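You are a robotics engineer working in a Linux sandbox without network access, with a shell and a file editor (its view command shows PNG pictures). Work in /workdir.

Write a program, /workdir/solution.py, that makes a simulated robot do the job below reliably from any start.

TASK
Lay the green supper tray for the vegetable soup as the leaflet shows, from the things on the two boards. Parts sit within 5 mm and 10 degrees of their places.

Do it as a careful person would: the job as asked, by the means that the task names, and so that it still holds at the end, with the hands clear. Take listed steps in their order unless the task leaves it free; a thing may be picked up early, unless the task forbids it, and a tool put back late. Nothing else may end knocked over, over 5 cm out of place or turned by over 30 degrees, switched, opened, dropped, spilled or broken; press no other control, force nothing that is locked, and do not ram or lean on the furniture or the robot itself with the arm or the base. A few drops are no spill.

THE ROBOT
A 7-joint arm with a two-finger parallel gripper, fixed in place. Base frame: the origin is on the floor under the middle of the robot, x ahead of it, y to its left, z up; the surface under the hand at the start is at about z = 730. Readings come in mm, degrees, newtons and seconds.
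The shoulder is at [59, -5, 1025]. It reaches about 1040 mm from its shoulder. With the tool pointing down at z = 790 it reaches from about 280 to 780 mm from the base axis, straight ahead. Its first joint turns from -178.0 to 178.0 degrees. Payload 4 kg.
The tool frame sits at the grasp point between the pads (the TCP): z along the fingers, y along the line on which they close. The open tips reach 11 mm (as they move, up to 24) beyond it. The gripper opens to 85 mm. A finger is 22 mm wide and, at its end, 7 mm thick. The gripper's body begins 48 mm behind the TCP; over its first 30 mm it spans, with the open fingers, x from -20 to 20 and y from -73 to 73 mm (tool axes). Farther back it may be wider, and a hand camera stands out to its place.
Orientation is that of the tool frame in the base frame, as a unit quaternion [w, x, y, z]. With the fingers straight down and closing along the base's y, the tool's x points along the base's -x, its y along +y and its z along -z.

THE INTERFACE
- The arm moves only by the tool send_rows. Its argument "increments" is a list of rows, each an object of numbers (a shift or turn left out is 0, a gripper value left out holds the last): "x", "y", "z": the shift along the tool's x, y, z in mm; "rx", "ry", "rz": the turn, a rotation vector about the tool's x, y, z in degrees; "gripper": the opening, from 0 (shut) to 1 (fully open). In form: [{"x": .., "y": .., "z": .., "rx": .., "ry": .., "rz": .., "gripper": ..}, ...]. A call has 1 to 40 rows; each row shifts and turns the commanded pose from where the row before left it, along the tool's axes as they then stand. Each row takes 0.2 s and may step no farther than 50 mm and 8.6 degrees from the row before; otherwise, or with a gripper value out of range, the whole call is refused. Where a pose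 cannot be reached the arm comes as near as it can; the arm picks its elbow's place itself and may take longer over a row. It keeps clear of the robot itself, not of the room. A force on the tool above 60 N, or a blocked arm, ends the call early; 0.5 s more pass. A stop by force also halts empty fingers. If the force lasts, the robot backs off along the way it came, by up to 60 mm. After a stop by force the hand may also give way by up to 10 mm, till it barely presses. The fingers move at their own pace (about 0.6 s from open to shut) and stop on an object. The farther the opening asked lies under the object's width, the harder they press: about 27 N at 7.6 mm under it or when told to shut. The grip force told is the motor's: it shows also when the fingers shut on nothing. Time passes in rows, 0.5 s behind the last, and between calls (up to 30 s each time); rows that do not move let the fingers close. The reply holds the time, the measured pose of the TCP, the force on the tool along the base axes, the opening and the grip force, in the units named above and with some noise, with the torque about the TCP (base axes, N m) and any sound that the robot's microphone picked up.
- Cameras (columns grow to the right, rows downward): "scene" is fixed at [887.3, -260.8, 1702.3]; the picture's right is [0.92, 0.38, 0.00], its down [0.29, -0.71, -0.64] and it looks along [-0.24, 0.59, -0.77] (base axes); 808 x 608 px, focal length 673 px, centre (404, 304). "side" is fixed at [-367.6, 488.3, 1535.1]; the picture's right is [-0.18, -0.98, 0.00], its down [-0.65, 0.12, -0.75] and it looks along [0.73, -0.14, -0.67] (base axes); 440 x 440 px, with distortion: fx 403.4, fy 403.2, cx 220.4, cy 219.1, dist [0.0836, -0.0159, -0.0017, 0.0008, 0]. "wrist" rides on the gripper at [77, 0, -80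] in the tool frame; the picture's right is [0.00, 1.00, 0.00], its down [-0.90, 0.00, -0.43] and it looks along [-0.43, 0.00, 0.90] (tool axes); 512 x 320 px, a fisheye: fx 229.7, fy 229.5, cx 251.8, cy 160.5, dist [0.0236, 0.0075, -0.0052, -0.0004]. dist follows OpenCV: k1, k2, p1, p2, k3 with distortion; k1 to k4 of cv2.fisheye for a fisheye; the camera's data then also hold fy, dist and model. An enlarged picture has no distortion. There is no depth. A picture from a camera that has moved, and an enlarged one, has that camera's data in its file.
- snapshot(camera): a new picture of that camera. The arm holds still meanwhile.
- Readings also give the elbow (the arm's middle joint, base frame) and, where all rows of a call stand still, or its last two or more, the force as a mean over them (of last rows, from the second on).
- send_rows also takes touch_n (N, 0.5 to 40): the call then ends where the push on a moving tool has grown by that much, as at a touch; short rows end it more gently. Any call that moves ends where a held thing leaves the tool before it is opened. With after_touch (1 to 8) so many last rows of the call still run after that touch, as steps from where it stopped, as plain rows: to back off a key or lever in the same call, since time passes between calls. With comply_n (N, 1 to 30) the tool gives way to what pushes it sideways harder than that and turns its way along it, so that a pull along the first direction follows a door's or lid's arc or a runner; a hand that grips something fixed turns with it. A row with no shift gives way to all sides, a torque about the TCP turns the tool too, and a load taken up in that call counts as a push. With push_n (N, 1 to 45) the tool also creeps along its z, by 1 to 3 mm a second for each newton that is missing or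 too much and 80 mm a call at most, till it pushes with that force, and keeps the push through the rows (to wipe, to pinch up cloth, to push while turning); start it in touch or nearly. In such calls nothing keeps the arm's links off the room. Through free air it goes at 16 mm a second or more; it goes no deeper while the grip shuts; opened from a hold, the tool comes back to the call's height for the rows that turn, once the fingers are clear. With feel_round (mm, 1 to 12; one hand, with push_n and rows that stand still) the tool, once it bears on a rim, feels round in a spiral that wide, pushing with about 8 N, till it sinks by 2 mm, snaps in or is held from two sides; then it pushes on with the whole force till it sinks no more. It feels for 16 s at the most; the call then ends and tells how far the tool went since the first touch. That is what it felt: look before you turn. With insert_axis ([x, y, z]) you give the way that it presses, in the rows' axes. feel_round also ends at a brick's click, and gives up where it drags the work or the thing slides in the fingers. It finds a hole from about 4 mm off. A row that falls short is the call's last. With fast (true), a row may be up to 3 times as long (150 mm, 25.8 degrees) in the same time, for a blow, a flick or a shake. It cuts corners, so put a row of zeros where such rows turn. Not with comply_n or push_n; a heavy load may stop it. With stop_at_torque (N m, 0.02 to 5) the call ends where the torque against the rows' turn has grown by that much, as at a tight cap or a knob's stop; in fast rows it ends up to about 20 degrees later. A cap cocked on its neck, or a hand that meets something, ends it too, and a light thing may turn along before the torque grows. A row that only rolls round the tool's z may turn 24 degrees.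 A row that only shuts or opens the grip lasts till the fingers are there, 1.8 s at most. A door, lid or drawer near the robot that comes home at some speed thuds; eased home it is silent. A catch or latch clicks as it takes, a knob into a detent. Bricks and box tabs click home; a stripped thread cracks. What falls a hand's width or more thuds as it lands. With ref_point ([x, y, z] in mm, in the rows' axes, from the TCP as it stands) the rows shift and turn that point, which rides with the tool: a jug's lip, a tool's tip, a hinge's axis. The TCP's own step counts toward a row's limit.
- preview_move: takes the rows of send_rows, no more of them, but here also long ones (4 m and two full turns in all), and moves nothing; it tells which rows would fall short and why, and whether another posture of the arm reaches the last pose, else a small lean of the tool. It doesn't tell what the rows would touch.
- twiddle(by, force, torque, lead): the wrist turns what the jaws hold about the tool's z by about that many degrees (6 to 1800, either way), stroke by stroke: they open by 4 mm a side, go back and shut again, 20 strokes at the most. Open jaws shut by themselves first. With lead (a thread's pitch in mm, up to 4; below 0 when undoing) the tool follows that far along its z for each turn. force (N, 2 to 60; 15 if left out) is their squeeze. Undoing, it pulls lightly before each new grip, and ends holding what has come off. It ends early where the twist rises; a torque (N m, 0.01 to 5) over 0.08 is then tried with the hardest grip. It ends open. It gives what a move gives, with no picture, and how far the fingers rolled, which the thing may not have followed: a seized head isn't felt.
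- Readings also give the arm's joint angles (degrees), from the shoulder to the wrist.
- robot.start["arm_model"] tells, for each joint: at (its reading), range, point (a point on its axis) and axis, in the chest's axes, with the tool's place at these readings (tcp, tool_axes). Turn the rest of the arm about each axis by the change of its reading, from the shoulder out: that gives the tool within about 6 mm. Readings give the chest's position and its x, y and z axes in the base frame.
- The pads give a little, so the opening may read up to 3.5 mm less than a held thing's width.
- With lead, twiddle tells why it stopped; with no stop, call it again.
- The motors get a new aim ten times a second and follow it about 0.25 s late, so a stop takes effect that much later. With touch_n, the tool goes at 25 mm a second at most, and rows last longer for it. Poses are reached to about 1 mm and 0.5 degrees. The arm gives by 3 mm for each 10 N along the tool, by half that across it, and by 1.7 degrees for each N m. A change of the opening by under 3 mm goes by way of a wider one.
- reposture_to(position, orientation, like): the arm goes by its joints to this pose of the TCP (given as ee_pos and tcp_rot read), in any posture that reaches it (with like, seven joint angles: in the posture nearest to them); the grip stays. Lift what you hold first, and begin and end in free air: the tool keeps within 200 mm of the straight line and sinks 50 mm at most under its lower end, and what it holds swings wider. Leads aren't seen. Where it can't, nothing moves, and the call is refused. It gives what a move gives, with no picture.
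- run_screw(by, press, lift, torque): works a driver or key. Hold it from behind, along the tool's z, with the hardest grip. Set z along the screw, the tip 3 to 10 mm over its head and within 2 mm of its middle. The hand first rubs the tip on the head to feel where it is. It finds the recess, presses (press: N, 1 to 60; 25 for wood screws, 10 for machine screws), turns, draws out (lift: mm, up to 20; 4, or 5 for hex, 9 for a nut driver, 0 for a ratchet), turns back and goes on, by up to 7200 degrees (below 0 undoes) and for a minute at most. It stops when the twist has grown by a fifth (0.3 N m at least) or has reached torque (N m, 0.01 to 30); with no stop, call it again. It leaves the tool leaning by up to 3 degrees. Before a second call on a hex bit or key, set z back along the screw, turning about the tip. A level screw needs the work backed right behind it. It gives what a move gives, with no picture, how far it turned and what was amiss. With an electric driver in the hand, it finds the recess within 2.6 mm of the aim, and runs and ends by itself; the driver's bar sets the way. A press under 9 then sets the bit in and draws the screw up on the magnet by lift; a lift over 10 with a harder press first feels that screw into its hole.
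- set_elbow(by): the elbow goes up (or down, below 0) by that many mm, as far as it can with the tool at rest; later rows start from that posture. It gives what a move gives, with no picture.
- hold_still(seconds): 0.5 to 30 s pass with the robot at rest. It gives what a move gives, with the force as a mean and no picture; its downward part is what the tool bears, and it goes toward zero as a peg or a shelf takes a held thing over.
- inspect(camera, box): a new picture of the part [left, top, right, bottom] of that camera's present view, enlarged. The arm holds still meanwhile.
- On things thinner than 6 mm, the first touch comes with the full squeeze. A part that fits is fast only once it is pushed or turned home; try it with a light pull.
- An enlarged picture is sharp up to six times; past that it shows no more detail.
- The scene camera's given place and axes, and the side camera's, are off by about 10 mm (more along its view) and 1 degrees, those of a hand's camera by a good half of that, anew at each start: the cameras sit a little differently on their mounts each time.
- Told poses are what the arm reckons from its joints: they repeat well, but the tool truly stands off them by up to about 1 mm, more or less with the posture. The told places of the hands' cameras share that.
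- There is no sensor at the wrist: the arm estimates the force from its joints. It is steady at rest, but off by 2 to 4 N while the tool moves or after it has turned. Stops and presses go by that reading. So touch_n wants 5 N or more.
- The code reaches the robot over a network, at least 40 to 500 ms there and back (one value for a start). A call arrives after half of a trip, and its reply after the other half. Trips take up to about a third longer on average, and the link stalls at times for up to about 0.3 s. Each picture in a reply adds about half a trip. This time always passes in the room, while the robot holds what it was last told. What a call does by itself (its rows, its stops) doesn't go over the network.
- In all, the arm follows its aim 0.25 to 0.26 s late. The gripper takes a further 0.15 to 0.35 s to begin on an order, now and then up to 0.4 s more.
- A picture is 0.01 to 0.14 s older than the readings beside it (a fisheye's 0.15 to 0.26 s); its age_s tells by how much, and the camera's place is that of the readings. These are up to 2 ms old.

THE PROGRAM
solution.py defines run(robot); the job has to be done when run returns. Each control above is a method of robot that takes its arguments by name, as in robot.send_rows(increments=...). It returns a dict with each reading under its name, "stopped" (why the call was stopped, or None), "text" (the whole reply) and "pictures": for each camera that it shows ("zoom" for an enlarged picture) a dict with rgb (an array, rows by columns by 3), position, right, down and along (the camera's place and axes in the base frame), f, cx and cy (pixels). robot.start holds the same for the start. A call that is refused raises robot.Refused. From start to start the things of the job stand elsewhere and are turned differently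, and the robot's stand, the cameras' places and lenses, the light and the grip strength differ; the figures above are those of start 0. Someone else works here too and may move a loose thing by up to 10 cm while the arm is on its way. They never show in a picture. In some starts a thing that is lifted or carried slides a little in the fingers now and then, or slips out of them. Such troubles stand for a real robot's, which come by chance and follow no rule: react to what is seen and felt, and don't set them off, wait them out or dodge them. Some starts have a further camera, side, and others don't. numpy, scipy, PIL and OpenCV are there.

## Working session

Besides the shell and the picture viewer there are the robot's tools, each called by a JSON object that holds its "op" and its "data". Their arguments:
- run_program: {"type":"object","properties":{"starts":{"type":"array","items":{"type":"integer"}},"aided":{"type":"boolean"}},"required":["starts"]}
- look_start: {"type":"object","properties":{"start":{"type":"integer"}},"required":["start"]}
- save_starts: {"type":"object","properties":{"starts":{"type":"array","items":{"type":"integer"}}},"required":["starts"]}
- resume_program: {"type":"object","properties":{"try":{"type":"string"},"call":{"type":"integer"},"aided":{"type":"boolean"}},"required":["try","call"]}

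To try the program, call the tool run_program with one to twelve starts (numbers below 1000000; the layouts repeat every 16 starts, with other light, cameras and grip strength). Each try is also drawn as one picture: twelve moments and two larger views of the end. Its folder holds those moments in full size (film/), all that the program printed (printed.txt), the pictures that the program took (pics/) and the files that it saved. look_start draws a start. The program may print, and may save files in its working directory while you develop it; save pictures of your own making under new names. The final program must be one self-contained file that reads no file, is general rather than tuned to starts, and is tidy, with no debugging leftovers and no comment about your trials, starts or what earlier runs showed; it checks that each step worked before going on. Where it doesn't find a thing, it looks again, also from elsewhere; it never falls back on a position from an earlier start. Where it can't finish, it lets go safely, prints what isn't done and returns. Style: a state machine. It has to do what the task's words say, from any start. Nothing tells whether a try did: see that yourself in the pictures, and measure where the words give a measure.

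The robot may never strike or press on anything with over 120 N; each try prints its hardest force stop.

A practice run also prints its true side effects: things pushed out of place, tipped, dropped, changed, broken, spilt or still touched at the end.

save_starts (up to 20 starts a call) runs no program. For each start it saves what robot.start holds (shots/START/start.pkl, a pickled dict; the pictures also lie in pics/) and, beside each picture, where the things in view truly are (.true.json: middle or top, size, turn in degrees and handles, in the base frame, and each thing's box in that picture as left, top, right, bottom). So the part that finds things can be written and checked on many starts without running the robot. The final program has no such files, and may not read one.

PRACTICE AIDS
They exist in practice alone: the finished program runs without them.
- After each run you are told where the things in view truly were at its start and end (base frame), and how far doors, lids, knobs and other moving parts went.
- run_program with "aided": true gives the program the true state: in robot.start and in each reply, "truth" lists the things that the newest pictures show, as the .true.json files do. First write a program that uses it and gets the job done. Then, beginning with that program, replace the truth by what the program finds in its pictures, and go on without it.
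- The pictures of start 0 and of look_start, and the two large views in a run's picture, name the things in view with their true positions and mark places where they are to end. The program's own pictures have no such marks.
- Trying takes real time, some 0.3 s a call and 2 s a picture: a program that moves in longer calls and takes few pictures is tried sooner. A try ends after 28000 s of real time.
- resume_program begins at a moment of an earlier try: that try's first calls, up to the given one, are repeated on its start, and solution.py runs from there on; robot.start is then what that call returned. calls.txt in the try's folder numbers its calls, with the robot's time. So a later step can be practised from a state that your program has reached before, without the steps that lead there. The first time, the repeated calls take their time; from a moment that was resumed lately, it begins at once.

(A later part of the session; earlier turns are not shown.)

```bash
cd /workdir && cat src/a_base.py src/f_table.py
```

```text
"""Lays the green supper tray for the vegetable soup.

The leaflet's order: cruet block, salt and pepper pots, the two cruets, saucer, bowl, toast rack, three toasts, spoon.

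Each thing is a small coloured solid that is fitted to the edges and colours in the pictures. The cameras are first
corrected against each other on the tablecloth's pattern. Lengths are in mm, angles in degrees, poses 4 x 4 matrices.
The "strip" is the row of board, tray and board: its x runs along the row and its y away from the robot.

States:
    SURVEY -> CHOOSE -> INSPECT -> APPROACH -> GRASP -> LIFT -> CARRY -> ALIGN -> LOWER -> RELEASE -> VERIFY -> CHOOSE
    CHOOSE -> REVIEW -> END              when every part sits in its place
    PUT_BACK -> INSPECT                  when a part hangs badly in the fingers or does not go in
    LOST -> SEARCH -> CHOOSE             when a part has slipped out; SEARCH also when a thing is not where it was
    GIVE_UP -> END                       when a step has failed too often
"""
import collections
import contextlib
import enum
import functools
import typing

import cv2
import numpy as np
from scipy import ndimage
from scipy.spatial import ConvexHull
from scipy.spatial.transform import Rotation

# ---------------------------------------------------------------- geometry

UP = np.array([0.0, 0.0, 1.0])
FINGERS_DOWN = np.diag([1.0, -1.0, -1.0, 1.0])


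def frame(shift=(0, 0, 0), turn=(0, 0, 0)):
    """A rigid transform from a shift (mm) and a rotation vector (degrees), or a stack of them."""
    shift, turn = np.broadcast_arrays(np.array(shift, float), np.array(turn, float))
    pose = np.zeros(shift.shape[:-1] + (4, 4))
    pose[..., :3, :3] = Rotation.from_rotvec(turn.copy(), degrees=True).as_matrix()
    pose[..., :3, 3], pose[..., 3, 3] = shift, 1
    return pose


def flat(x, y, z=0.0, yaw=0.0):
    return frame((x, y, z), (0, 0, yaw))


def inverse(pose):
    return np.linalg.inv(pose)


def apply(pose, points):
    """Transforms points by one pose, or a list of points by each of a stack of poses."""
    shift = pose[:3, 3] if pose.ndim == 2 else pose[..., None, :3, 3]
    return np.asarray(points, float) @ pose[..., :3, :3].swapaxes(-1, -2) + shift


def raised(pose, height):
    return frame((0, 0, height)) @ pose


def unit(vectors):
    vectors = np.asarray(vectors, float)
    return vectors / np.maximum(np.linalg.norm(vectors, axis=-1, keepdims=True), 1e-9)


def wrap(angle, period=360.0):
    return (angle + period / 2) % period - period / 2


def bearing(vectors):
    return np.degrees(np.arctan2(vectors[..., 1], vectors[..., 0]))


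def angle_between(a, b):
    return np.degrees(np.arccos(np.clip((unit(a) * unit(b)).sum(-1), -1, 1)))


def heading(angle):
    angle = np.radians(angle)
    return np.stack([np.cos(angle), np.sin(angle), np.zeros_like(angle)], -1)


def rotation_of(pose):
    return Rotation.from_matrix(pose[:3, :3]).as_rotvec(degrees=True)


def tilt_of(pose):
    return angle_between(pose[..., :3, 2], UP)


def difference(a, b):
    """Distance (mm) and angle (degrees) between two poses."""
    return np.linalg.norm(a[:3, 3] - b[:3, 3]), np.linalg.norm(rotation_of(inverse(a) @ b))


def tool_pose(point, yaw, lean=(0, 0)):
    """The tool pointing down with its camera side towards yaw, then leant about its own x and y."""
    return flat(*point, yaw) @ FINGERS_DOWN @ frame(turn=(*lean, 0))


def yaw_and_lean(pose):
    """The inverse of tool_pose."""
    x, y, z, w = Rotation.from_matrix((pose @ FINGERS_DOWN)[:3, :3]).as_quat()
    yaw = wrap(2 * np.degrees(np.arctan2(z, w)))
    return yaw, rotation_of(inverse(tool_pose((0, 0, 0), yaw)) @ pose)[:2]


def line_of_poses(start, goal, step, turn=0.0):
    """Tool poses along the straight line to a goal; of the ways round to its yaw, they take the nearest to turn."""
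    (yaw, lean), (goal_yaw, goal_lean) = yaw_and_lean(start), yaw_and_lean(goal)
    here, there = start[:3, 3], goal[:3, 3]
    turn += wrap(goal_yaw - yaw - turn)
    angle = np.hypot(turn, np.linalg.norm(goal_lean - lean))
    count = int(np.ceil(max(np.linalg.norm(there - here) / step, angle / min(7.0, step / 3.5), 1)))
    return [tool_pose(here + (there - here) * t, yaw + turn * t, lean + (goal_lean - lean) * t)
            for t in np.arange(1, count + 1) / count]


def grid(*axes):
    return np.stack(np.meshgrid(*axes, indexing="ij"), -1).reshape(-1, len(axes)).astype(float)


# ---------------------------------------------------------------- what is known of the table

STRIP_DEPTH, STRIP_LENGTH, BOARD_OFFSET = 165.0, 545.0, 340.0
SETTLED = (1.5, 1.5, 0.4, 0.3, 0.3, 1.5)
SHIFTED = (4.0, 4.0, 0.7, 1.0, 1.0, 4.0)
LOOSE = (3.0, 3.0, 3.0, 4.0, 4.0, 4.0)
ROUGH = (6.0, 6.0, 4.0, 6.0, 6.0, 6.0)
SUNKEN, OUT_OF_REACH = 6.0, 115.0
PART_SLACK, TRAY_SLACK = 3.0, 8.0


class Relief:
    """The height of things over the table, in a square round a point."""

    BANDS = np.r_[0:16:1, 16:64:2, 64:148:4]

    def __init__(self, things, centre, half, cell, table_z):
        self.corner, self.cell = np.array([centre[0] - half, centre[1] - half, table_z]), cell
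        self.heights = np.zeros((int(2 * half / cell) + 1,) * 2, np.float32)
        for thing in things:
            i, j, z = self.cells(apply(thing.pose, thing.solid.cloud))
            np.maximum.at(self.heights, (i, j), z)
        self.heights[[0, -1]] = self.heights[:, [0, -1]] = 0
        self.heights = cv2.morphologyEx(self.heights, cv2.MORPH_CLOSE, np.ones((3, 3)))

    def cells(self, points):
        local = points - self.corner
        i, j = np.moveaxis(np.rint(local[..., :2] / self.cell).astype(int).clip(0, len(self.heights) - 1), -1, 0)
        return i, j, local[..., 2].astype(np.float32)

    def widen(self, margin):
        size = 2 * round(margin / self.cell) + 1
        self.heights = cv2.dilate(self.heights, cv2.getStructuringElement(cv2.MORPH_ELLIPSE, (size, size)))

    def depth(self, points):
        """How far points lie under the relief."""
        i, j, z = self.cells(points)
        return self.heights[i, j] - z

    def distances(self):
        return np.array([cv2.distanceTransform((self.heights < band + 0.5).astype(np.uint8), cv2.DIST_L2, 5)
                         for band in self.BANDS]).clip(0, 100) * self.cell

    def room(self, points):
        """The level distance of points from anything higher than they are; their depth, negated, when inside."""
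        i, j, z = self.cells(points)
        band = np.searchsorted(self.BANDS, z).clip(0, len(self.BANDS) - 1)
        depth = self.heights[i, j] - z
        return np.where(depth > 0, -depth, self.distances[band, i, j] - self.cell / 2)


class Table:
    """Where the things stand, as far as pictures have shown."""

    def __init__(self, height):
        self.z = height
        self.tray, self.boards, self.parts = supper_things()
        self.things = [self.tray, *self.boards, *self.parts]
        self.strip = None

    def known(self, *but):
        return [thing for thing in self.things if thing.pose is not None and thing not in but]

    def relief(self, centre, half, cell, *but):
        near = [thing for thing in self.known(*but)
                if abs(thing.centre - centre)[:2].max() < half + thing.solid.radius]
        return Relief(near, centre, half, cell, self.z)

    def slanted(self, azimuth, slant):
        """A downward direction that leans towards an azimuth of the strip."""
        return self.strip[:3, :3] @ heading(azimuth) * np.tan(np.radians(slant)) - UP

    def outskirts(self, points):
        """How far points lie beyond the strip of tray and boards, and how high other things may stand there."""
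        x, y, _ = np.moveaxis(apply(inverse(self.strip), points), -1, 0)
        beyond = np.maximum(y - STRIP_DEPTH, np.minimum(abs(x) - STRIP_LENGTH, y + 60))
        return beyond, self.z + (beyond > 0) * (65 + 0.4 * beyond + 1.4 * (y - 290).clip(0)).clip(0, 320)

    def fit(self, thing, guess, views, spread, pivot=None):
        """Fits a thing to the six views that show it best; a part counts as one with what has been laid on it."""
        centre = apply(guess, thing.solid.centre)
        ball = centre + thing.solid.radius * grid(*[(-0.4, 0, 0.4)] * 3)

        def worth(view):
            shown = view.shows(view.project(ball)) & ~hidden(ball, view.pose, view.bodies)
            return shown.mean() * view.scale_at(centre) ** 0.5 * (1.5 if view.camera.on_hand else 1.0)

        def fit_with(*load):
            solid = thing.solid.joined([(rider.solid, inverse(thing.pose) @ rider.pose) for rider in load])
            bodies = [(other.solid, other.pose) for other in self.known(thing, *load)
                      if np.linalg.norm(other.centre - centre) < 300]
            return fit(solid, guess, sorted(views, key=worth)[-6:], bodies, spread, pivot)

        laid = [rider for rider in self.riders(thing) if rider.laid and thing.support]
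        sighting = fit_with(*laid)
        return max(sighting, fit_with(), key=lambda one: one.merit) if laid and sighting.merit < SURE else sighting

    def levelled(self, thing, pose):
        """A pose set upright, at the nearest height at which the thing may rest there."""
        point = pose[:3, 3]
        if not thing.support:
            level = self.z
        elif thing.support.pose is not None and np.hypot(*(thing.seat[:3, 3] - point)[:2]) < 20:
            level = thing.seat[2, 3]
        elif self.tray.covers(point):
            level = self.z + TRAY_FLOOR
        elif point[2] > self.z + BOARD_TOP / 2 or any(board.covers(point) for board in self.boards):
            level = self.z + BOARD_TOP
        else:
            level = self.z
        return flat(*point[:2], level, bearing(pose[:3, 0]))

    def fit_resting(self, thing, guess, views, spread):
        """Fits a thing, and takes it to rest level unless the pictures say otherwise."""
        free = self.fit(thing, guess, views, spread)
        if free.merit < SURE / 3:
            return free
        starts = [free.pose]
        if thing.offset_between(free.pose, guess)[0] > 4:
            free = self.fit(thing, free.pose, views, LOOSE)
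            starts = [free.pose, guess]
        rests = [self.fit(thing, self.levelled(thing, pose), views, SETTLED) for pose in starts if tilt_of(pose) < 20]
        resting = max(rests, key=lambda sighting: sighting.merit, default=free)
        needed = 0 if not thing.support else 0.7 if free.seen < 1.7 or self.riders(thing) else 0.88
        return resting if resting.merit > needed * free.merit else free

    def crowds(self, thing, pose):
        """Whether a thing at this pose would stand where another of its sort is known to be."""
        points = apply(pose, thing.solid.cloud[::40])
        for other in self.known(thing):
            depths = other.solid.depth(apply(inverse(other.pose), points))
            if other.name == thing.name and (depths > 1).mean() > 0.1:
                return True
            if bool(other.support) == bool(thing.support) and other.support is not thing and np.median(depths) > -4:
                return True
        return False

    def guesses(self, thing, rests, views, region, half, levels, ground):
        """Likely rough poses of a thing that rests in one of these ways, clear of what is known to stand about."""
        twins = [other.pose for other in self.known(thing) if other.name == thing.name]

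        def taken(points):
            inside = [thing.solid.depth(apply(inverse(twin), points)) > -9 for twin in twins]
            return np.any([ground.depth(points) > SUNKEN, *inside], axis=0)

        guesses = proposals(thing.solid, thing.attitudes(rests), views, region, half, levels, taken)
        guesses = [guess for guess in guesses[:40] if not self.crowds(thing, guess)][:8 if thing.support else 4]
        end_for_end = frame(thing.solid.centre, (0, 180, 0)) @ frame(-thing.solid.centre)
        return guesses + [guess @ end_for_end for guess in guesses if UPSIDE_DOWN in rests or tilt_of(guess) > 45]

    def search(self, thing, views, region, half, fallen=False):
        """The best sighting of a thing in a region, its seat or its last place; a fallen one must be clearly better."""
        others = self.known(thing, *self.riders(thing)) if thing.support else []
        ground = Relief(others, region[:3, 3], np.hypot(*half) + 150, 3, self.z)
        levels = (0,) if not thing.support else (4, 20) if fallen else (4,)
        kinds = [[UPRIGHT], thing.rests[1:], thing.tilts] if fallen else [[UPRIGHT]]
        sightings = [self.fit_resting(thing, guess, views, ROUGH) for rests in kinds if rests
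                     for guess in self.guesses(thing, rests, views, region, half, levels, ground)]
        if thing.support and thing.support.pose is not None:
            sightings.append(self.fit_resting(thing, thing.seat, views, LOOSE))
        if thing.pose is not None:
            sightings.append(self.fit_resting(thing, thing.pose, views, LOOSE))

        def worth(sighting):
            depths = ground.depth(apply(sighting.pose, thing.solid.cloud[::10]))
            borne = depths.max() > -SUNKEN and (depths > SUNKEN).mean() < 0.45
            credit = 1.0 if tilt_of(sighting.pose) < 10 else 0.8
            return sighting.merit * min(sighting.seen, 3) ** 0.3 * credit * (1.0 if borne else 0.5)

        sightings = [one for one in sightings if one.seen > 0.6 and not self.crowds(thing, one.pose)
                     and self.outskirts(one.pose[:3, 3])[0] < OUT_OF_REACH]
        return max(sightings, key=worth, default=Sighting(region))

    def resting_places(self, part, rest):
        """For each heading of a part that rests in one way, a roomy place within easy reach on each board."""
        places = []
        for board in [board for board in self.boards if board.pose is not None]:
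            relief = self.relief(board.centre, 260, 3, part)
            spots = board.pose @ frame(grid(range(-90, 91, 30), range(-60, 61, 30), [BOARD_TOP]))
            for attitude in part.attitudes([rest], 45):
                outline = apply(spots @ attitude, part.solid.cloud[::30]) * (1, 1, 0) + (self.z + BOARD_TOP + 3) * UP
                room = relief.room(outline).min(1)
                choice = np.argmax(room.clip(0, 70) - abs(np.hypot(*spots[:, :2, 3].T) - 550) / 10)
                if room[choice] > 8:
                    places.append(spots[choice] @ attitude)
        return places

    def riders(self, thing):
        """The parts that stand on a thing at about their places, and those that stand on them."""
        seated = [part for part in self.known() if part.support is thing and thing.pose is not None
                  and difference(part.pose, part.seat)[0] < 12]
        return [rider for part in seated for rider in (part, *self.riders(part))]

    def carry(self, thing, pose):
        """Gives a thing a new pose; what stands on it goes along."""
        for rider in self.riders(thing):
            rider.pose = pose @ inverse(thing.pose) @ rider.pose
        thing.pose = pose

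    def put(self, thing, pose):
        """Notes where a thing was seen, turned as much like before as its looks allow."""
        self.carry(thing, thing.nearest_turn(pose, self.strip if thing.pose is None else thing.pose))

    def spot_tray(self, views):
        """Lays the strip roughly on the tray, its y away from the robot; returns whether the views show a tray."""
        attitudes = self.tray.attitudes([UPRIGHT])
        guesses = proposals(self.tray.solid, attitudes, views, flat(400, 0, self.z), (400, 700), (0,), cell=10)
        if guesses:
            self.strip = self.tray.nearest_turn(guesses[0], flat(0, 0, 0, bearing(guesses[0][:3, 3]) - 90))
        return bool(guesses)

    def take_stock(self, views):
        """Finds the tray, the boards and the parts in views of the whole strip."""
        for thing in self.things:
            thing.pose = None
        if not self.find(self.tray, views, flat(*self.strip[:2, 3], self.z), (140, 140)):
            return False
        self.strip = flat(*self.tray.centre[:2], self.z, bearing(self.tray.pose[:3, 0]))
        if all([self.find(board, views, self.strip @ flat(side * BOARD_OFFSET, 0), (140, 140))
                for board, side in zip(self.boards, (-1, 1))]):
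            left, right = (board.centre for board in self.boards)
            self.strip = flat(*(left + self.tray.centre + right)[:2] / 3, self.z, bearing(right - left))
        for part in self.parts:
            self.find(part, views, self.strip @ flat(0, 50), (600, 240))
        return True

    def find(self, thing, views, region, half):
        """Notes where a thing most likely stands; returns whether anything like it was seen."""
        sighting = self.search(thing, views, region, half)
        if sighting.merit > FAINT:
            self.put(thing, sighting.pose)
        return sighting.merit > FAINT

    def track(self, thing, views, slack=0.0):
        """Follows a thing that has moved by more than slack, also far; returns whether the views show it."""
        sighting = self.fit_resting(thing, thing.pose, views, LOOSE)
        shown = sighting.merit > thing.least_merit * (0.6 if self.riders(thing) else 1)
        if not shown or sighting.merit < 1.5 * SURE and tilt_of(thing.pose) < 20:
            other = self.search(thing, views, flat(*thing.centre[:2], self.z), (130, 130))
            if other.merit > max(thing.least_merit, 1.25 * sighting.merit):
                sighting, shown = other, True
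        if shown and thing.offset_between(sighting.pose, thing.pose)[0] > slack:
            self.put(thing, sighting.pose)
        return shown

    def is_gone(self, thing, views, slack):
        """Whether views that ought to show a thing do not; follows it where it has moved by more than slack."""
        sighting = self.fit(thing, thing.pose, views, SETTLED)
        in_doubt = sighting.merit < SURE or thing.offset_between(sighting.pose, thing.pose)[0] > slack
        return sighting.seen > 0.6 and in_doubt and not self.track(thing, views, slack)

    def watch(self, views, centre, radius, *but):
        """Follows the things round a point that have moved, as far as the views show."""
        for thing in self.known(*but, *self.boards):
            if np.linalg.norm(thing.centre - centre) < radius:
                self.is_gone(thing, views, PART_SLACK if thing.support else TRAY_SLACK)
```

```bash
cd /workdir && cat src/e_models.py src/i_plan.py
```

```text
# ---------------------------------------------------------------- the things of the job

TRAY_FLOOR, BOARD_TOP, HOLE_FLOOR, SAUCER_WELL, RACK_FLOOR = 3.4, 9.0, 6.5, 4.0, 6.3
HOLES = {"olive oil cruet": (-73, 19.0), "salt pot": (-24, 16.5), "pepper pot": (24, 16.5),
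         "almond oil cruet": (73, 19.0)}
RACK_PITCH = 25.5
BOARD_SLOTS = [(78, -85), (78, -49), (78, -13)]
UPRIGHT, ON_SIDE, ON_END, UPSIDE_DOWN = (0, 0, 0), (90, 0, 0), (0, 90, 0), (0, 180, 0)


def pot_solid(side, top):
    return Solid(lathe([(15.4, 0), (15.5, 48.5), (12.5, 57.8), (7.5, 59.9), (0.5, 61)], [side] * 2 + [top] * 4, 28))


def cruet_solid(glass, label, cap):
    profile = [(18, 0), (18, 34), (18, 61.5), (18, 70.5), (9.5, 90), (9.5, 101.7), (10.8, 101.7), (10.8, 116)]
    return Solid(lathe(profile, ["any", "any", label, glass, glass, glass, cap, cap, cap], 28))


def tray_solid():
    profile = [(6, 0), (0, 14.6), (2, 15), (5, 8), (8, 4.8), (12, TRAY_FLOOR)]
    return Solid(loft([rounded(320 - 2 * inset, 215 - 2 * inset, 25 - inset, z) for inset, z in profile], "tray"))


def board_solid(slots):
    ribs = [box((x - 30, y + side - 2.5, BOARD_TOP), (x + 30, y + side + 2.5, 24.8), "wood")
            for x, y in slots for side in (-9.8, 9.8)]
    return Solid(loft([rounded(279.5, 214.6, 12.5, z) for z in (0, BOARD_TOP - 0.5)], "wood"), *ribs)


def block_solid():
    return Solid(box((-99.8, -26.8, 0), (99.8, 26.8, 25.6), "walnut"),
                 marks=[circle(radius, 25.6) + (x, 0, 0) for x, radius in HOLES.values()])


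def saucer_solid():
    profile = [(33, 0), (36, 1.5), (50, 9), (61, 16.8), (60, 17.9), (48, 10.5), (34, SAUCER_WELL)]
    return Solid(lathe(profile, "yellow", 48))


def bowl_solid():
    outside = [(25, 0), (25, 6), (36.1, 12), (42.6, 20), (47.4, 30), (50.4, 42), (52, 54), (49, 54.2)]
    inside = [(47.4, 42), (44.4, 30), (39.5, 21), (32, 13), (20, 8)]
    return Solid(lathe(outside + inside, ["any"] * 4 + ["yellow"] * 4 + ["white"] * 6, 48))


def rack_solid():
    section = [(-5.9, 3.6), (5.9, 3.6), (5.9, 24.4), (2.2, 30.5), (-2.2, 30.5), (-5.9, 24.4)]
    fins = [loft([[(x, place * RACK_PITCH + y, z) for y, z in section] for x in (-25.6, 25.6)], "white")
            for place in (-1.5, -0.5, 0.5, 1.5)]
    return Solid(box((-26.7, -45, 0), (26.7, 45, 4.8), "white"), *fins)


def toast_solid():
    side = [(45.6, 0), (45, 34), (47, 44), (43.5, 50), (36, 54), (20, 56)]
    outline = side + [(0, 57.4)] + [(-x, z) for x, z in side[::-1]]
    vertices, faces, paint = loft([[(x, y, z) for x, z in outline] for y in (-5.3, 5.3)], "toast")
    return Solid((vertices, faces, np.where(vertices[faces, 2].max(1) > 0, paint, "cut")))


def spoon_solid():
    """The spoon as it lies, handle towards +x: place, half width, rim and keel of each section."""
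    sections = [(-61, 3.3, 26, 22), (-58, 8.4, 25.4, 16), (-53, 13.5, 22.7, 9), (-43, 17.8, 18.8, 5),
                (-33, 18.5, 13.8, 2.5), (-22, 16.3, 10.6, 0.5), (-10, 12.3, 8, 1), (2, 9.1, 7, 2), (15, 7.2, 6.9, 2),
                (35, 6.8, 6.6, 1.4), (55, 6.8, 5.8, 0.5), (61, 5.2, 4.5, 0.5), (63.7, 2.5, 3.7, 1.5)]
    return Solid(loft([[(x, half * np.cos(a), rim - (rim - keel) * np.sin(a)) for a in np.linspace(0, np.pi, 7)]
                       for x, half, rim, keel in sections], "yellow"))


class Grip(typing.NamedTuple):
    """A way to hold a thing: the tool's pose in its frame as it stands and as it hangs, and the finger gaps."""
    pose: np.ndarray
    hanging: np.ndarray
    width: float
    opening: float
    release: float
    run_up: float
    cost: float


def grips(spots, leans, width, opening, release, run_up, depth=0.0, side=np.eye(4), sag=0.0):
    """Grips at each spot (x, y, z, cost), which comes to lie depth behind the tips; either way round, at each lean."""
    back = frame((0, 0, depth - tip_reach(width)))
    return [Grip(*frame(spot, [(0, 0, 0), (sag, 0, 0)]) @ side @ tool_pose((0, 0, 0), yaw, (0, lean)) @ back,
                 width, opening, release, run_up, cost + (lean / 40) ** 2)
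            for *spot, cost in spots for yaw in (0, 180) for lean in leans]


def level_grips(spots, leans, *gaps, side=np.eye(4)):
    """Grips whose lowest pad corners come down to the spots."""
    return [grip for lean in leans for grip in
            grips([(x, y, z + 11 * abs(np.sin(np.radians(lean))), cost) for x, y, z, cost in spots], [lean], *gaps,
                  side=side)]


def rested(solid, turn):
    """A solid turned by a rotation vector, with its middle over the origin and its lowest point on the ground."""
    pose = frame(turn=turn) @ frame(-solid.centre)
    return raised(pose, -apply(pose, solid.vertices)[:, 2].min())


def lying(holds, rest=ON_SIDE):
    """Grips that are given for a thing that has turned over, in its own frame."""
    back = inverse(frame(turn=rest))
    return [grip._replace(pose=back @ grip.pose, hanging=back @ grip.hanging) for grip in holds]


class Thing:
    """Something on the table. It looks the same when turned by its period; a round one has period 0."""

    def __init__(self, name, solid, period, holds=(), support=None, place=None, sunk=0.0, falls=(), tilts=()):
        self.name, self.solid, self.period, self.grips = name, solid, period, holds
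        self.support, self.place, self.sunk = support, place, sunk
        self.rests, self.tilts = [UPRIGHT, *falls], tilts
        self.pose, self.laid, self.least_merit = None, False, SURE
        self.marks = [(0, 0, 0), solid.centre]
        if support:
            support.marks.append(place[:3, 3])

    @property
    def centre(self):
        return apply(self.pose, self.solid.centre)

    @property
    def seat(self):
        """Its place on what it is to stand on."""
        return self.support.pose @ self.place

    @property
    def turns(self):
        """The turns about its axis that leave it looking the same."""
        return np.array([flat(0, 0, 0, yaw) for yaw in range(0, 360, self.period or 10)])

    def covers(self, point):
        """Whether a point lies over or under it."""
        return self.pose is not None and bool((abs(apply(inverse(self.pose), point)) < self.solid.high)[:2].all())

    def attitudes(self, rests, step=10):
        """Its poses on level ground at the origin, turned over by each of these rotation vectors, at all headings."""
        return np.array([flat(0, 0, 0, yaw) @ rested(self.solid, rest) for rest in rests
                         for yaw in range(0, (self.period or 1) if rest == UPRIGHT else 360, step)])

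    def nearest_turn(self, pose, model):
        """The look-alike of a pose that is most like the model pose."""
        if self.period:
            return min(pose @ self.turns, key=lambda turned: difference(turned, model)[1])
        return pose @ flat(0, 0, 0, bearing((inverse(pose) @ model)[:3, 0]))

    def offset_between(self, own, pose):
        """How far (mm) one of its poses is off another at its foot, middle and seats, and by what angle (degrees)."""
        own = self.nearest_turn(own, pose)
        shifts = apply(own, self.marks) - apply(pose, self.marks)
        return np.linalg.norm(shifts, axis=1).max(), difference(own, pose)[1]


def supper_things():
    """The tray, the two boards, and the parts in the order of the leaflet with their places."""
    leans, steep, crosswise = range(-45, 46, 15), range(-60, 61, 15), flat(0, 0, 0, 90)
    tray = Thing("tray", tray_solid(), 180)
    boards = [Thing("board", board_solid(slots), 180) for slots in ([], BOARD_SLOTS)]
    block_spots = [(x, 0, 12.5, (x / 45) ** 2) for x in range(-60, 61, 15)]
    block = Thing("cruet block", block_solid(), 180, level_grips(block_spots, leans, 54, 68, 61, 32),
                  tray, flat(0, 67, TRAY_FLOOR))
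    pot_grips = (grips([(0, 0, 37, 0), (0, 0, 44, 0.7)], leans, 31, 45, 39, 55, 11)
                 + grips([(0, 0, 40, 1.5)], steep, 31, 45, 39, 50, 5)
                 + lying(grips([(0, -28, 0, 2)], leans[1:-1], 31, 45, 39, 35, 7, side=crosswise)))
    cruet_grips = (grips([(0, 0, 65, 0)], leans, 36, 50, 44, 80, 11)
                   + grips([(0, 0, 60, 1.5)], steep, 36, 50, 44, 75, 5)
                   + lying(grips([(0, -48, 0, 2)], leans[1:-1], 36, 50, 44, 40, 8, side=crosswise)))
    shakers = [Thing(name, solid, 0, holds, block, flat(HOLES[name][0], 0, HOLE_FLOOR), 19, [ON_SIDE], [(60, 0, 0)])
               for name, solid, holds in [("salt pot", pot_solid("white", "white"), pot_grips),
                                          ("pepper pot", pot_solid("dark", "black"), pot_grips),
                                          ("olive oil cruet", cruet_solid("green", "blue", "red"), cruet_grips),
                                          ("almond oil cruet", cruet_solid("oil", "purple", "white"), cruet_grips)]]
    saucer_grips = grips([(0, -52.5, 12.2, 0)], [0], 4, 12, 10, 32, side=frame(turn=(50, 0, 0)), sag=7.5)
    saucer_grips += grips([(0, -53.5, 13.2, 1)], [-20, 0, 20], 4, 12, 10, 32, side=frame(turn=(46, 0, 0)), sag=11.5)
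    saucer = Thing("saucer", saucer_solid(), 0, saucer_grips, tray, flat(-83, -31, TRAY_FLOOR))
    bowl_grips = grips([(0, -47.5, 36, 0)], leans, 4, 20, 13, 38, side=frame(turn=(10, 0, 0)))
    bowl = Thing("bowl", bowl_solid(), 0, bowl_grips, saucer, flat(0, 0, SAUCER_WELL))
    rack_spots = [(0, y, 6, (y / RACK_PITCH) ** 4) for y in (0, -25.5, 25.5, -38, 38)] + [(0, 0, 12, 0.5)]
    rack = Thing("toast rack", rack_solid(), 180, level_grips(rack_spots, leans, 53, 68, 61, 42, side=crosswise),
                 tray, flat(98, -31, TRAY_FLOOR))
    toast_spots = [(x, 0, z, abs(x) / 20 + cost) for x in (-18, 0, 18) for z, cost in ((36, 0), (43, 0.5), (50.5, 2))]
    toast_grips = (level_grips(toast_spots, leans, 11, 20, 15, 36)
                   + lying(level_grips([(x, -28, -3.5, 2) for x in (-14, 14)], steep, 56, 70, 66, 36))
                   + lying(grips([(x, 0, -20, 2) for x in (-24, 24)], (-45, 45), 11, 20, 15, 36), UPSIDE_DOWN))
    toasts = [Thing("toast", toast_solid(), 180, toast_grips, rack, flat(0, slot * RACK_PITCH, RACK_FLOOR), 24,
                    [ON_END, ON_SIDE, UPSIDE_DOWN], [(30, 0, 0), (60, 0, 0)]) for slot in (1, -1, 0)]
    spoon_spots = [(27, 0, 0.8, 0), (40, 0, 0.8, 0.4), (46, 0, 1.2, 1)]
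    spoon_grips = (level_grips(spoon_spots, range(-24, 25, 12), 14, 28, 20, 30)
                   + level_grips([(12, 0, 2.5, 3), (27, 0, 2.5, 3), (46, 0, 2.5, 4)], [0], 14, 20, 20, 30)
                   + level_grips([(-32, 0, 10, 6)], [-24, 0, 24], 36, 44, 44, 30))
    spoon = Thing("spoon", spoon_solid(), 360, spoon_grips, tray, flat(13.3, -38, TRAY_FLOOR, -90),
                  tilts=[(0, pitch, 0) for pitch in (-55, -35, 20, 40)])
    return tray, boards, [block, *shakers, saucer, bowl, rack, *toasts, spoon]


# ---------------------------------------------------------------- planning

HEADROOM, CLEARANCE, HOVER = 150.0, 26.0, 14.0
AWKWARD, REGRIP, HOPELESS = 14.0, 5.0, 30.0
DETOURS = grid([0, -45, 45, -90, 90], [0, -35, 35])


class Plan(typing.NamedTuple):
    """How to hold a part, the turn about its axis with which it is set down, and where, if not in its seat."""
    grip: Grip
    turn: np.ndarray
    cost: float
    aside: np.ndarray = None


def strain_cost(strain):
    return 4 * strain ** 2 + 20 * (strain - 1).clip(0)


def hindrance(arm, table, relief, tools, gap, run_up):
    """How awkward it is for the arm, and how tight for the hand, to come to each of the tool poses."""
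    ways = tools[:, None] @ frame(grid([0], [0], np.linspace(-run_up, 0, 4)))
    strain = np.max([arm.strain(tools), arm.strain(raised(tools, 100)), arm.strain(raised(ways[:, 0], 50))], axis=0)
    costs = strain_cost(strain) + ((180 - tilt_of(tools) - 55).clip(0) / 10) ** 2
    easy = costs < HOPELESS
    fingers, rest = hand_points(round(gap))
    fingers, rest = apply(ways[easy], fingers), apply(ways[easy][:, ::3], rest) - 4 * UP
    costs[easy] += ((5 - relief.room(fingers).min((1, 2))).clip(0) / 2.5) ** 2
    costs[easy] += ((14 - relief.room(rest).min((1, 2))).clip(0) / 6) ** 2
    costs[easy] += (table.outskirts(rest[:, :, ::5])[1] - rest[:, :, ::5, 2]).max((1, 2)).clip(0) / 15
    return costs


def choose_grip(arm, table, part, start, goal, failed=(), limit=np.inf):
    """The grip that best suits a part's start, its goal and the way between, avoiding tool poses that have failed."""
    reliefs = [table.relief(pose[:3, 3], 300, 1.5, part) for pose in (start, goal)]
    turns, best = part.turns, Plan(part.grips[0], np.eye(4), limit)
    swings = angle_between((start @ turns)[:, None, :3, 0], (goal @ turns)[:, :3, 0]) if part.period else 0
    for grip in part.grips:
        if grip.cost >= best.cost:
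            continue
        picks, places = start @ turns @ grip.pose, goal @ turns @ grip.hanging
        costs = grip.cost + hindrance(arm, table, reliefs[0], picks, grip.opening, grip.run_up)[:, None]
        rolls = arm.posture(picks).roll[:, None]
        costs += abs(rolls - arm.roll) / 400
        for tool in failed:
            costs += 3 * (angle_between(picks[:, :3, :3].swapaxes(1, 2), tool[:3, :3].T).max(1) < 20)[:, None]
        if costs.min() >= best.cost:
            continue
        costs = costs + hindrance(arm, table, reliefs[1], places, grip.release, grip.run_up)
        costs += abs(rolls - arm.posture(places).roll) / 90 * (0.3 + (180 - tilt_of(places)) / 30)
        costs += np.maximum(swings - 90, 0) / 20
        for i, j in zip(*np.unravel_index(costs.argsort(axis=None)[:40], costs.shape)):
            if costs[i, j] >= best.cost:
                break
            cost = costs[i, j] + strain_cost(arm.strain(raised(arm.path(picks[i], places[j], 80), 50)).max())
            if cost < best.cost:
                turned = grip._replace(pose=turns[i] @ grip.pose, hanging=turns[i] @ grip.hanging)
                best = Plan(turned, turns[j] @ inverse(turns[i]), cost)
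    return best


def make_plan(arm, table, part, failed, due):
    """Plans for a part's seat, or for a place to rest it: if it is not due, or if gripping it anew is easier."""
    best = choose_grip(arm, table, part, part.pose, part.seat, failed)
    best = best if due else best._replace(cost=np.inf)
    total, stages = best.cost, [(0.0, part.seat)]
    for rest in part.rests:
        if best.cost < AWKWARD:
            break
        targets = sorted(stages, key=lambda stage: stage[0])[:3]
        for place in table.resting_places(part, rest):
            onward = min(total, 3 * HOPELESS)
            for cost, goal in targets:
                onward = REGRIP + cost + choose_grip(arm, table, part, place, goal, limit=onward - cost - REGRIP).cost
            stages.append((onward, place))
            plan = choose_grip(arm, table, part, part.pose, place, failed, total - onward)
            if plan.cost < total - onward:
                best, total = plan._replace(aside=place), plan.cost + onward
    return best


def high_road(arm, table, goal):
    """A line of poses on which the empty hand passes over everything, ending above a goal."""
    line = arm.path(arm.aim, goal, 40)
    points = apply(line, np.concatenate(hand_points(round(arm.gap)))[::2])
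    ceiling = np.maximum(table.outskirts(points)[1] + 16, table.z + HEADROOM)
    heights = line[:, 2, 3] + (ceiling - points[..., 2]).max(1).clip(0)
    line[:, 2, 3] = np.minimum(np.maximum.accumulate(heights), np.maximum.accumulate(heights[::-1])[::-1])
    return line


def low_road(arm, table, goal, load):
    """A line of poses that keeps a load low over the table and goes round tall things, ending above a goal."""
    straight = arm.path(arm.aim, goal, 20)
    body = np.r_[np.concatenate(hand_points(round(arm.gap)))[::2],
                 apply(inverse(arm.tool) @ load.pose, load.solid.cloud[::15])]
    way = (straight[-1] - straight[0])[:3, 3]
    relief = table.relief(straight[:, :3, 3].mean(0), abs(way).max() / 2 + 400, 4, load)
    relief.widen(16)
    rows = np.arange(len(straight))
    waves = np.sin(np.pi * np.outer(rows / rows[-1], (1, 2))) * min(np.hypot(*way[:2]) / 300, 1)

    def detour(sizes):
        line = frame(np.outer(waves @ sizes, unit(np.cross(UP, way)))) @ straight
        points = apply(line, body)
        lack = np.maximum(table.outskirts(points)[1] - points[..., 2], relief.depth(points)).max(1) + CLEARANCE
        heights = ndimage.maximum_filter1d(line[:, 2, 3] + lack.clip(0), 3)
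        line[:, 2, 3] = (heights - 18 * abs(rows - rows[:, None])).max(1)
        brink = np.mean((-apply(inverse(table.strip), line[:, :3, 3])[:, 1]).clip(0) ** 2) / 130
        return line[:, 2, 3].mean() + brink + abs(sizes).sum() / 12 + 8 * strain_cost(arm.strain(line).max()), line

    return min(map(detour, DETOURS), key=lambda choice: choice[0])[1]


def route(arm, table, goal, load=None):
    """Rows for the arm that end above a goal; load is the part in the hand."""
    line = low_road(arm, table, goal, load) if load else high_road(arm, table, goal)
    step = 30 if load else 48
    return [pose for start, end in zip([arm.aim, *line], line) for pose in line_of_poses(start, end, step)]
```

```bash
cd /workdir && cat src/b_shape.py src/d_fit.py
```

```text
# ---------------------------------------------------------------- solids


class Solid:
    """A triangle mesh whose faces carry colour names, with any further visible lines (marks) on it."""

    def __init__(self, *pieces, marks=()):
        offsets = np.cumsum([0] + [len(piece[0]) for piece in pieces])
        self.loops = marks
        self.vertices = np.concatenate([piece[0] for piece in pieces] + list(marks))
        self.faces = np.concatenate([piece[1] + offset for piece, offset in zip(pieces, offsets)])
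        self.paint = np.concatenate([piece[2] for piece in pieces])
        corners = self.vertices[self.faces]
        spans = np.cross(corners[:, 1] - corners[:, 0], corners[:, 2] - corners[:, 0])
        self.normals, self.areas, self.middles = unit(spans), np.linalg.norm(spans, axis=1) / 2, corners.mean(1)
        halves = self.faces[:, [0, 1, 1, 2, 2, 0]].reshape(-1, 2)
        order = np.lexsort(np.sort(halves, axis=1).T)
        self.edges, self.sides = halves[order[::2]], (order // 3).reshape(-1, 2)
        left, right = self.sides.T
        self.border = self.paint[left] != self.paint[right]
        self.crease = (self.normals[left] * self.normals[right]).sum(1) < 0.75
        starts = offsets[-1] + np.cumsum([0] + [len(mark) for mark in marks])
        self.marks = np.array([(start + i, start + (i + 1) % len(mark)) for start, mark in zip(starts, marks)
                               for i in range(len(mark))], int).reshape(-1, 2)
        self.low, self.high = self.vertices.min(0), self.vertices.max(0)
        self.centre = (self.low + self.high) / 2
        self.radius = np.linalg.norm(self.vertices - self.centre, axis=1).max()

    def cloud(self):
        """Points about a millimetre and a half apart all over the surface."""
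        return self.surface(int(self.areas.sum() / 2))[0]

    def joined(self, bodies):
        """This solid with others (solid, pose in its frame) as one."""
        pieces = [(apply(pose, solid.vertices), solid.faces, solid.paint) for solid, pose in bodies]
        return Solid((self.vertices, self.faces, self.paint), *pieces, marks=self.loops) if pieces else self

    def depth(self, points):
        """How far points lie within the box round the solid."""
        return np.minimum(points - self.low, self.high - points).min(-1)

    def surface(self, count):
        """Evenly spread points on the surface, and the face that each lies on."""
        steps = np.arange(count) + 0.5
        faces = np.searchsorted(np.cumsum(self.areas), steps / count * self.areas.sum())
        across, along = np.sqrt(steps * 0.7549 % 1)[:, None], (steps * 0.5698 % 1)[:, None]
        a, b, c = self.vertices[self.faces[faces]].transpose(1, 0, 2)
        return a + across * (b - a + along * (c - b)), faces


def loft(loops, paint, pose=np.eye(4)):
    """A closed skin over loops of equal length; paint names one colour, or one for each cap and band."""
    loops = np.array(loops, float)
    count, length = loops.shape[:2]
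    paint = [paint] * (count + 1) if isinstance(paint, str) else paint
    vertices = np.concatenate([loops.reshape(-1, 3), loops[[0, -1]].mean(1)])
    here = np.arange(length)
    there, last = (here + 1) % length, (count - 1) * length
    bands = [np.c_[there, here, np.full(length, count * length)]]
    for start in range(0, last, length):
        bands.append(start + np.r_[np.c_[here, there, there + length], np.c_[here, there + length, here + length]])
    bands.append(np.c_[last + here, last + there, np.full(length, count * length + 1)])
    faces = np.concatenate(bands)
    if np.linalg.det(vertices[faces]).sum() < 0:
        faces = faces[:, ::-1]
    return apply(pose, vertices), faces, np.repeat(paint, [len(band) for band in bands])


def circle(radius, z=0.0, count=36):
    angles = np.linspace(0, 2 * np.pi, count, endpoint=False)
    return np.c_[radius * np.cos(angles), radius * np.sin(angles), np.full(count, z)]


def lathe(profile, paint, count=36):
    return loft([circle(radius, z, count) for radius, z in profile], paint)


def rounded(length, width, corner, z):
    return [(x * (length / 2 - corner), y * (width / 2 - corner), z) + corner * heading(90 * quarter + angle)
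            for quarter, (x, y) in enumerate([(1, 1), (-1, 1), (-1, -1), (1, -1)]) for angle in range(0, 91, 18)]


def box(low, high, paint, pose=np.eye(4)):
    (x0, y0, z0), (x1, y1, z1) = low, high
    return loft([[(x0, y0, z), (x1, y0, z), (x1, y1, z), (x0, y1, z)] for z in (z0, z1)], paint, pose)


def bar(start, end, half_x, half_y):
    """A box round a line: its frame and its half sizes."""
    start, end = np.array(start, float), np.array(end, float)
    along = unit(end - start)
    side = unit(np.cross(along, [1.0, 1e-3, 0.0]))
    pose = np.eye(4)
    pose[:3] = np.array([np.cross(side, along), side, along, (start + end) / 2]).T
    return pose, np.array([half_x, half_y, np.linalg.norm(end - start) / 2])


def boxes_solid(boxes):
    return Solid(*[box(-half, half, "black", pose) for pose, half in boxes])


# ---------------------------------------------------------------- the hand

FULL_GAP = 85.0


def tip_reach(gap):
    """How far the finger tips stand beyond the TCP."""
    return np.sqrt(57.5 ** 2 - (gap / 2 - 5.7) ** 2) - 33.0


def hand_boxes(gap):
    """The hand as boxes in the tool frame; the two pads come first."""
    tip, face = tip_reach(gap), gap / 2
    swing = np.radians(46.0 * (1 - gap / FULL_GAP))
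    knuckle_y, knuckle_z = 30.6 + 31.8 * np.cos(swing - 0.13), -83.5 + 31.8 * np.sin(swing - 0.13)
    finger = [((face + 3.3, tip - 37.5), (face + 3.3, tip), 11.0, 3.3),
              ((face + 10.0, tip - 45.0), (face + 10.0, tip - 6.3), 7.5, 3.5),
              ((13.0, -78.0), (face + 7.6, tip - 39.0), 19.5, 6.0),
              ((face + 8.0, tip - 43.0), (face + 30.0, tip - 50.0), 13.5, 5.5),
              ((knuckle_y, knuckle_z - 5.0), (face + 25.0, tip - 47.0), 13.5, 6.0),
              ((30.0, -84.0), (knuckle_y, knuckle_z), 6.0, 9.0)]
    boxes = [bar((0, side * a[0], a[1]), (0, side * b[0], b[1]), half_x, half_y)
             for a, b, half_x, half_y in finger for side in (1, -1)]
    return boxes + [bar((0, 0, -68), (0, 0, -48), 15, 27), bar((0, 0, -100), (0, 0, -68), 15, 41),
                    bar((0, 0, -200), (0, 0, -98), 37, 37), bar((0, 0, -350), (0, 0, -200), 46, 46),
                    bar((-43, 0, -121), (-43, 0, -82), 12, 13), bar((86, 0, -110.5), (74.5, 0, -87), 12, 13),
                    bar((53, 0, -124), (53, 0, -104), 18, 5), bar((56, 0, -168), (56, 0, -135), 21, 46)]


@functools.cache
def hand_solid(gap):
    return boxes_solid(hand_boxes(gap))


@functools.cache
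def fingers_solid(gap):
    """What the hand's own camera can see of the hand."""
    return boxes_solid(hand_boxes(gap)[:14])


@functools.cache
def hand_points(gap):
    """Points on the hand: a close-set group on the fingers, and one on all the rest."""
    boxes = hand_boxes(gap)
    groups = []
    for group, spacing in ((boxes[:4], 4.0), (boxes[4:], 14.0)):
        points = []
        for pose, half in group:
            spots = grid(*(np.linspace(-1, 1, int(2 * side / spacing) + 2) for side in half))
            points.append(apply(pose, half * spots[(abs(spots) == 1).sum(1) > (spacing < 10)]))
        groups.append(np.concatenate(points))
    return groups


# ---------------------------------------------------------------- matching solids to pictures

FAINT, SURE = 0.12, 0.27
SCATTER = np.r_[np.zeros((1, 6)), np.random.default_rng(0).normal(size=(63, 6))]


class Sighting(typing.NamedTuple):
    """A fitted pose, the shares of its edges and colours that the pictures bear out, and how many views show it."""
    pose: np.ndarray
    support: float = 0.0
    fill: float = 0.0
    seen: float = 0.0

    @property
    def merit(self):
        return self.support * min(self.fill / 0.5, 1.0)


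def hidden(points, camera_pose, bodies):
    """Which points the bodies (solid, pose) hide from a camera."""
    to_camera = inverse(camera_pose)
    local = apply(to_camera, points)
    depth = np.maximum(local[:, 2], 1.0)
    rays = (local / depth[:, None]).astype(np.float32)
    covered = local[:, 2] < 5
    for solid, pose in bodies:
        placed = to_camera @ pose
        centre = apply(placed, solid.centre)
        near = (np.linalg.norm(np.cross(unit(rays), centre), axis=1) < solid.radius) & ~covered
        if not near.any():
            continue
        facing = ((apply(inverse(placed), (0, 0, 0)) - solid.middles) * solid.normals).sum(1) > 1e-3
        a, b, c = apply(placed, solid.vertices)[solid.faces[facing]].transpose(1, 0, 2)
        walls = np.array([np.cross(b, c), np.cross(c, a), np.cross(a, b)])
        walls = (walls / (walls[0] * a).sum(1)[:, None]).astype(np.float32)
        shares = rays[near] @ walls.transpose(0, 2, 1)
        covered[near] = ((shares.min(0) > 0) & (shares.sum(0) * (depth[near, None] - 2.5) > 1)).any(1)
    return covered


def contour(solid, pose, view, bodies, count=160):
    """Visible points on the solid's edges: place, outward normal in the picture, colour, weight, whether a border."""
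    eye = apply(inverse(pose), view.eye)
    front = (((eye - solid.middles) * solid.normals).sum(1) > 0)[solid.sides]
    border = (front[:, 0] != front[:, 1]) | (front.all(1) & solid.border)
    chosen = np.flatnonzero(border | (front.all(1) & solid.crease))
    edges = np.r_[np.where(front[chosen, :1], solid.edges[chosen], solid.edges[chosen, ::-1]), solid.marks]
    faces = np.r_[np.where(front[chosen, 0], *solid.sides[chosen].T), np.zeros(len(solid.marks), int)]
    weights = np.r_[np.where(border[chosen], 1.0, 0.4), np.ones(len(solid.marks))]
    border = np.r_[border[chosen], np.zeros(len(solid.marks), bool)]
    corners = apply(pose, solid.vertices)[edges]
    spans = np.diff(view.project(corners), axis=1)[:, 0]
    lengths = np.linalg.norm(spans, axis=1) + 1e-6
    ends = np.cumsum(lengths)
    spots = (np.arange(count) + 0.5) / count * ends[-1]
    which = np.searchsorted(ends, spots)
    share = ((ends[which] - spots) / lengths[which])[:, None]
    points = corners[which, 0] * share + corners[which, 1] * (1 - share)
    keep = view.shows(view.project(points))
    keep[keep] = ~hidden(points[keep], view.pose, [(solid, pose)] + bodies + view.bodies)
    which = which[keep]
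    return points[keep], unit(spans[which, ::-1] * (-1, 1)), solid.paint[faces[which]], weights[which], border[which]


def edge_candidates(view, pixels, normals, paints, border, scale, reach):
    """The likeliest edges within reach (mm) along each normal: their offsets (mm) and merits (0 to 1)."""
    depth, sharpness = max(round(1.8 * scale), 2), max(0.3 * scale, 1.1)
    offsets = np.arange(-int(reach * scale) - 2 * depth, int(reach * scale) + 2 * depth + 1)
    spots = pixels[:, None] + offsets[:, None] * normals[:, None]
    sideways = (normals[:, ::-1] * (1, -1))[:, None] * sharpness
    rgb = np.mean([sample(view.rgb, spots + k * sideways) for k in (-2, -1, 0, 1, 2)], axis=0, dtype=np.float32)
    grey = rgb.mean(2, keepdims=True)
    slope = ndimage.gaussian_filter1d(2.5 * rgb - 1.5 * grey, sharpness, axis=1, order=1) * sharpness
    strength = np.linalg.norm(slope / (ndimage.uniform_filter1d(grey, 2 * depth + 1, axis=1) + 15), axis=2)
    colour = ndimage.uniform_filter1d(view.colour_at(paints, spots), depth | 1, axis=1)
    inside, outside = np.roll(colour, depth, axis=1), np.roll(colour, -depth, axis=1)
    agreement = np.where(border[:, None], inside * (1 - 0.5 * outside), np.maximum(inside, outside))
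    before, after = np.roll(strength, 1, axis=1), np.roll(strength, -1, axis=1)
    peaks = (strength > before) & (strength >= after) & (abs(offsets) <= reach * scale) & view.shows(spots, 4)
    merits = peaks * strength ** 2 / (strength ** 2 + 0.05 ** 2) * (0.3 + 0.7 * agreement)
    places = (offsets + peak_shift(before, strength, after).clip(-1, 1)) / scale
    best = np.argsort(-merits, axis=1)[:, :5]
    return np.take_along_axis(places, best, 1), np.take_along_axis(merits, best, 1)


def edge_system(solid, pose, views, bodies, pivot, reach):
    """Edge candidates of all views, and how each edge point moves with the pose and with its view's own error."""
    nudges = pivot @ frame(*(0.1 * np.eye(6)).reshape(6, 2, 3).swapaxes(0, 1)) @ inverse(pivot)
    rows = []
    for k, view in enumerate(views):
        points, normals, paints, weights, border = contour(solid, pose, view, bodies)
        if len(points) < 8:
            continue
        pixels, scale = view.project(points), view.scale_at(points.mean(0))
        slopes = np.zeros((len(points), 6 + 2 * len(views)))
        slopes[:, :6] = ((view.project(apply(nudges, points)) - pixels) * normals).sum(2).T / (0.1 * scale)
        slopes[:, 6 + 2 * k:8 + 2 * k] = normals * (0.3 if view.camera.on_hand else 0.9)
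        candidates = edge_candidates(view, pixels, normals, paints, border, scale, max(reach, 4 / scale))
        rows.append((slopes, *candidates, weights * min(scale, 1.5), np.full(len(points), 0.7 / scale)))
    return [np.concatenate(column) for column in zip(*rows)]


def fit(solid, guess, views, bodies, spread, pivot=None):
    """The pose that suits the views best; spread gives the guess's doubt along and about the pivot's axes."""
    pivot = frame(guess[:3, 3]) if pivot is None else pivot
    spread = np.array(spread, float)
    stiffness = np.r_[spread ** -2, np.ones(2 * len(views))]
    doubt = spread[:3].max() + np.radians(spread[3:].max()) * solid.radius / 2
    change, pose, support = np.zeros(6), guess, 0.0
    for reach, scatter in ((min(2.5 * doubt + 2, 28), 1.0), (min(doubt + 2, 7), 0.2), (2.5, 0.0)):
        system = edge_system(solid, pose, views, bodies, pivot, reach)
        if not system:
            return Sighting(guess)
        slopes, places, merits, weights, grain = system
        starts = SCATTER[:int(63 * scatter) + 1] * spread * scatter
        values = np.pad(starts, ((0, 0), (0, 2 * len(views))))
        anchor = np.r_[change, np.zeros(2 * len(views))]
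        for tolerance in np.geomspace(reach / 2.5, max(reach / 12, 0.5), 6):
            width = np.hypot(tolerance, grain)
            gaps = (places - (values @ slopes.T)[..., None]).astype(np.float32)
            pulls = merits * np.exp(-0.5 * (gaps / width[:, None]) ** 2)
            best = pulls.argmax(2)[..., None]
            gap, pull = (np.take_along_axis(table, best, 2)[..., 0] for table in (gaps, pulls))
            weighted = slopes.T * (pull * weights / (4 * np.hypot(0.5, width / 3) ** 2))[:, None]
            drive = weighted @ gap[..., None] - (stiffness * (values + anchor))[..., None]
            values = values + np.linalg.solve(weighted @ slopes + np.diag(stiffness), drive)[..., 0]
        supports = pull @ weights / weights.sum()
        winner = (supports - 0.002 * (stiffness * (values + anchor) ** 2)[:, :6].sum(1)).argmax()
        change, support = change + values[winner, :6], supports[winner]
        pose = pivot @ frame(values[winner, :3], values[winner, 3:6]) @ inverse(pivot) @ pose
    return Sighting(pose, support, *colour_fill(solid, pose, views, bodies))


def colour_fill(solid, pose, views, bodies):
    """How well the solid's visible surface has its colours, and the sum of its visible shares over the views."""
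    points, faces = solid.surface(200)
    points, normals = apply(pose, points), solid.normals[faces] @ pose[:3, :3].T
    total = weight = seen = 0.0
    for view in views:
        facing = (unit(view.eye - points) * normals).sum(1).clip(0) * (solid.paint[faces] != "any")
        facing[facing > 0] *= ~hidden(points[facing > 0], view.pose, [(solid, pose)])
        pixels = view.project(points)
        visible = facing * view.shows(pixels)
        visible[visible > 0] *= ~hidden(points[visible > 0], view.pose, bodies + view.bodies)
        total += visible @ view.colour_at(solid.paint[faces], pixels)
        weight += visible.sum()
        seen += visible.sum() / max(facing.sum(), 1e-6)
    return total / max(weight, 1e-6), seen


def colour_volume(paints, views, points):
    """How far all views that show a point agree that it has one of the colours."""
    roots, counts = np.zeros(points.shape[:-1], np.float32), np.zeros(points.shape[:-1], np.float32)
    middle = points.reshape(-1, 3).mean(0)
    for view in views:
        coarse = grid(*(np.arange(4, size, 8) for size in view.size[::-1]))[:, ::-1]
        clear = ~hidden(view.on_level(coarse, middle[2]), view.pose, view.bodies)
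        clear = cv2.resize(clear.reshape(len(range(4, view.size[1], 8)), -1).astype(np.float32), tuple(view.size))
        share = cv2.blur(sum(view.colours[paint] / np.float32(255) for paint in view.colours.keys() & paints), (5, 5))
        found = sample(np.dstack([np.sqrt(share.clip(0, 1)) * clear, clear]), view.project(points))
        roots += found[..., 0]
        counts += found[..., 1]
    return (roots / (counts + 0.3)) ** 2


def probes(solid, attitude):
    """Points within the solid's coloured skin, and points a little beside it."""
    count = int(max(solid.areas.sum() / 250, 100))
    points, faces = solid.surface(count)
    within = apply(attitude, (points - solid.normals[faces])[solid.paint[faces] != "any"])
    beside = apply(attitude, solid.surface(3000)[0]) + 15 * heading(137.5 * np.arange(3000))
    walls = ConvexHull(apply(attitude, solid.vertices)[:, :2]).equations
    beside = beside[(beside[:, :2] @ walls[:, :2].T + walls[:, 2]).max(1) > 6]
    return within, beside[::int(len(beside) / (0.6 * count)) + 1]


def proposals(solid, attitudes, views, region, half, levels, taken=None, cell=5.0):
    """Rough poses in a region, best first, where the colours form the solid's shape; taken tells points to skip."""
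    corners = apply(attitudes, solid.vertices)
    pad = int((abs(corners[..., :2]).max() + 15) / cell) + 2
    counts = [int(2 * side / cell) + 1 for side in half]
    axes = [np.arange(-pad, count + pad) * cell - side for count, side in zip(counts, half)]
    axes.append(np.arange(0, corners[..., 2].max() + max(levels) + 2 * cell, cell))
    points = apply(region, grid(*axes)).reshape(*map(len, axes), 3)
    volume = colour_volume(set(solid.paint), views, points)
    if taken:
        volume[taken(points)] = 0
    volume = np.ascontiguousarray(volume.transpose(2, 0, 1))

    def mean_at(spots):
        cells = np.round(spots / cell).astype(int) + (pad, pad, 0)
        return sum(volume[max(k, 0), i:i + counts[0], j:j + counts[1]] for i, j, k in cells) / len(cells)

    trials, scores = [], []
    for attitude in attitudes:
        within, beside = probes(solid, attitude)
        trials += [raised(attitude, level) for level in levels]
        scores += [mean_at(within + level * UP) - mean_at(beside + level * UP) for level in levels]
    best, choice = np.max(scores, axis=0), np.argmax(scores, axis=0)
    tops = np.argwhere((best == ndimage.maximum_filter(best, 5)) & (best > max(0.4 * best.max(), 0.05)))
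    return [region @ flat(i * cell - half[0], j * cell - half[1]) @ trials[choice[i, j]]
            for i, j in sorted(tops.tolist(), key=lambda top: -best[tuple(top)])]
```

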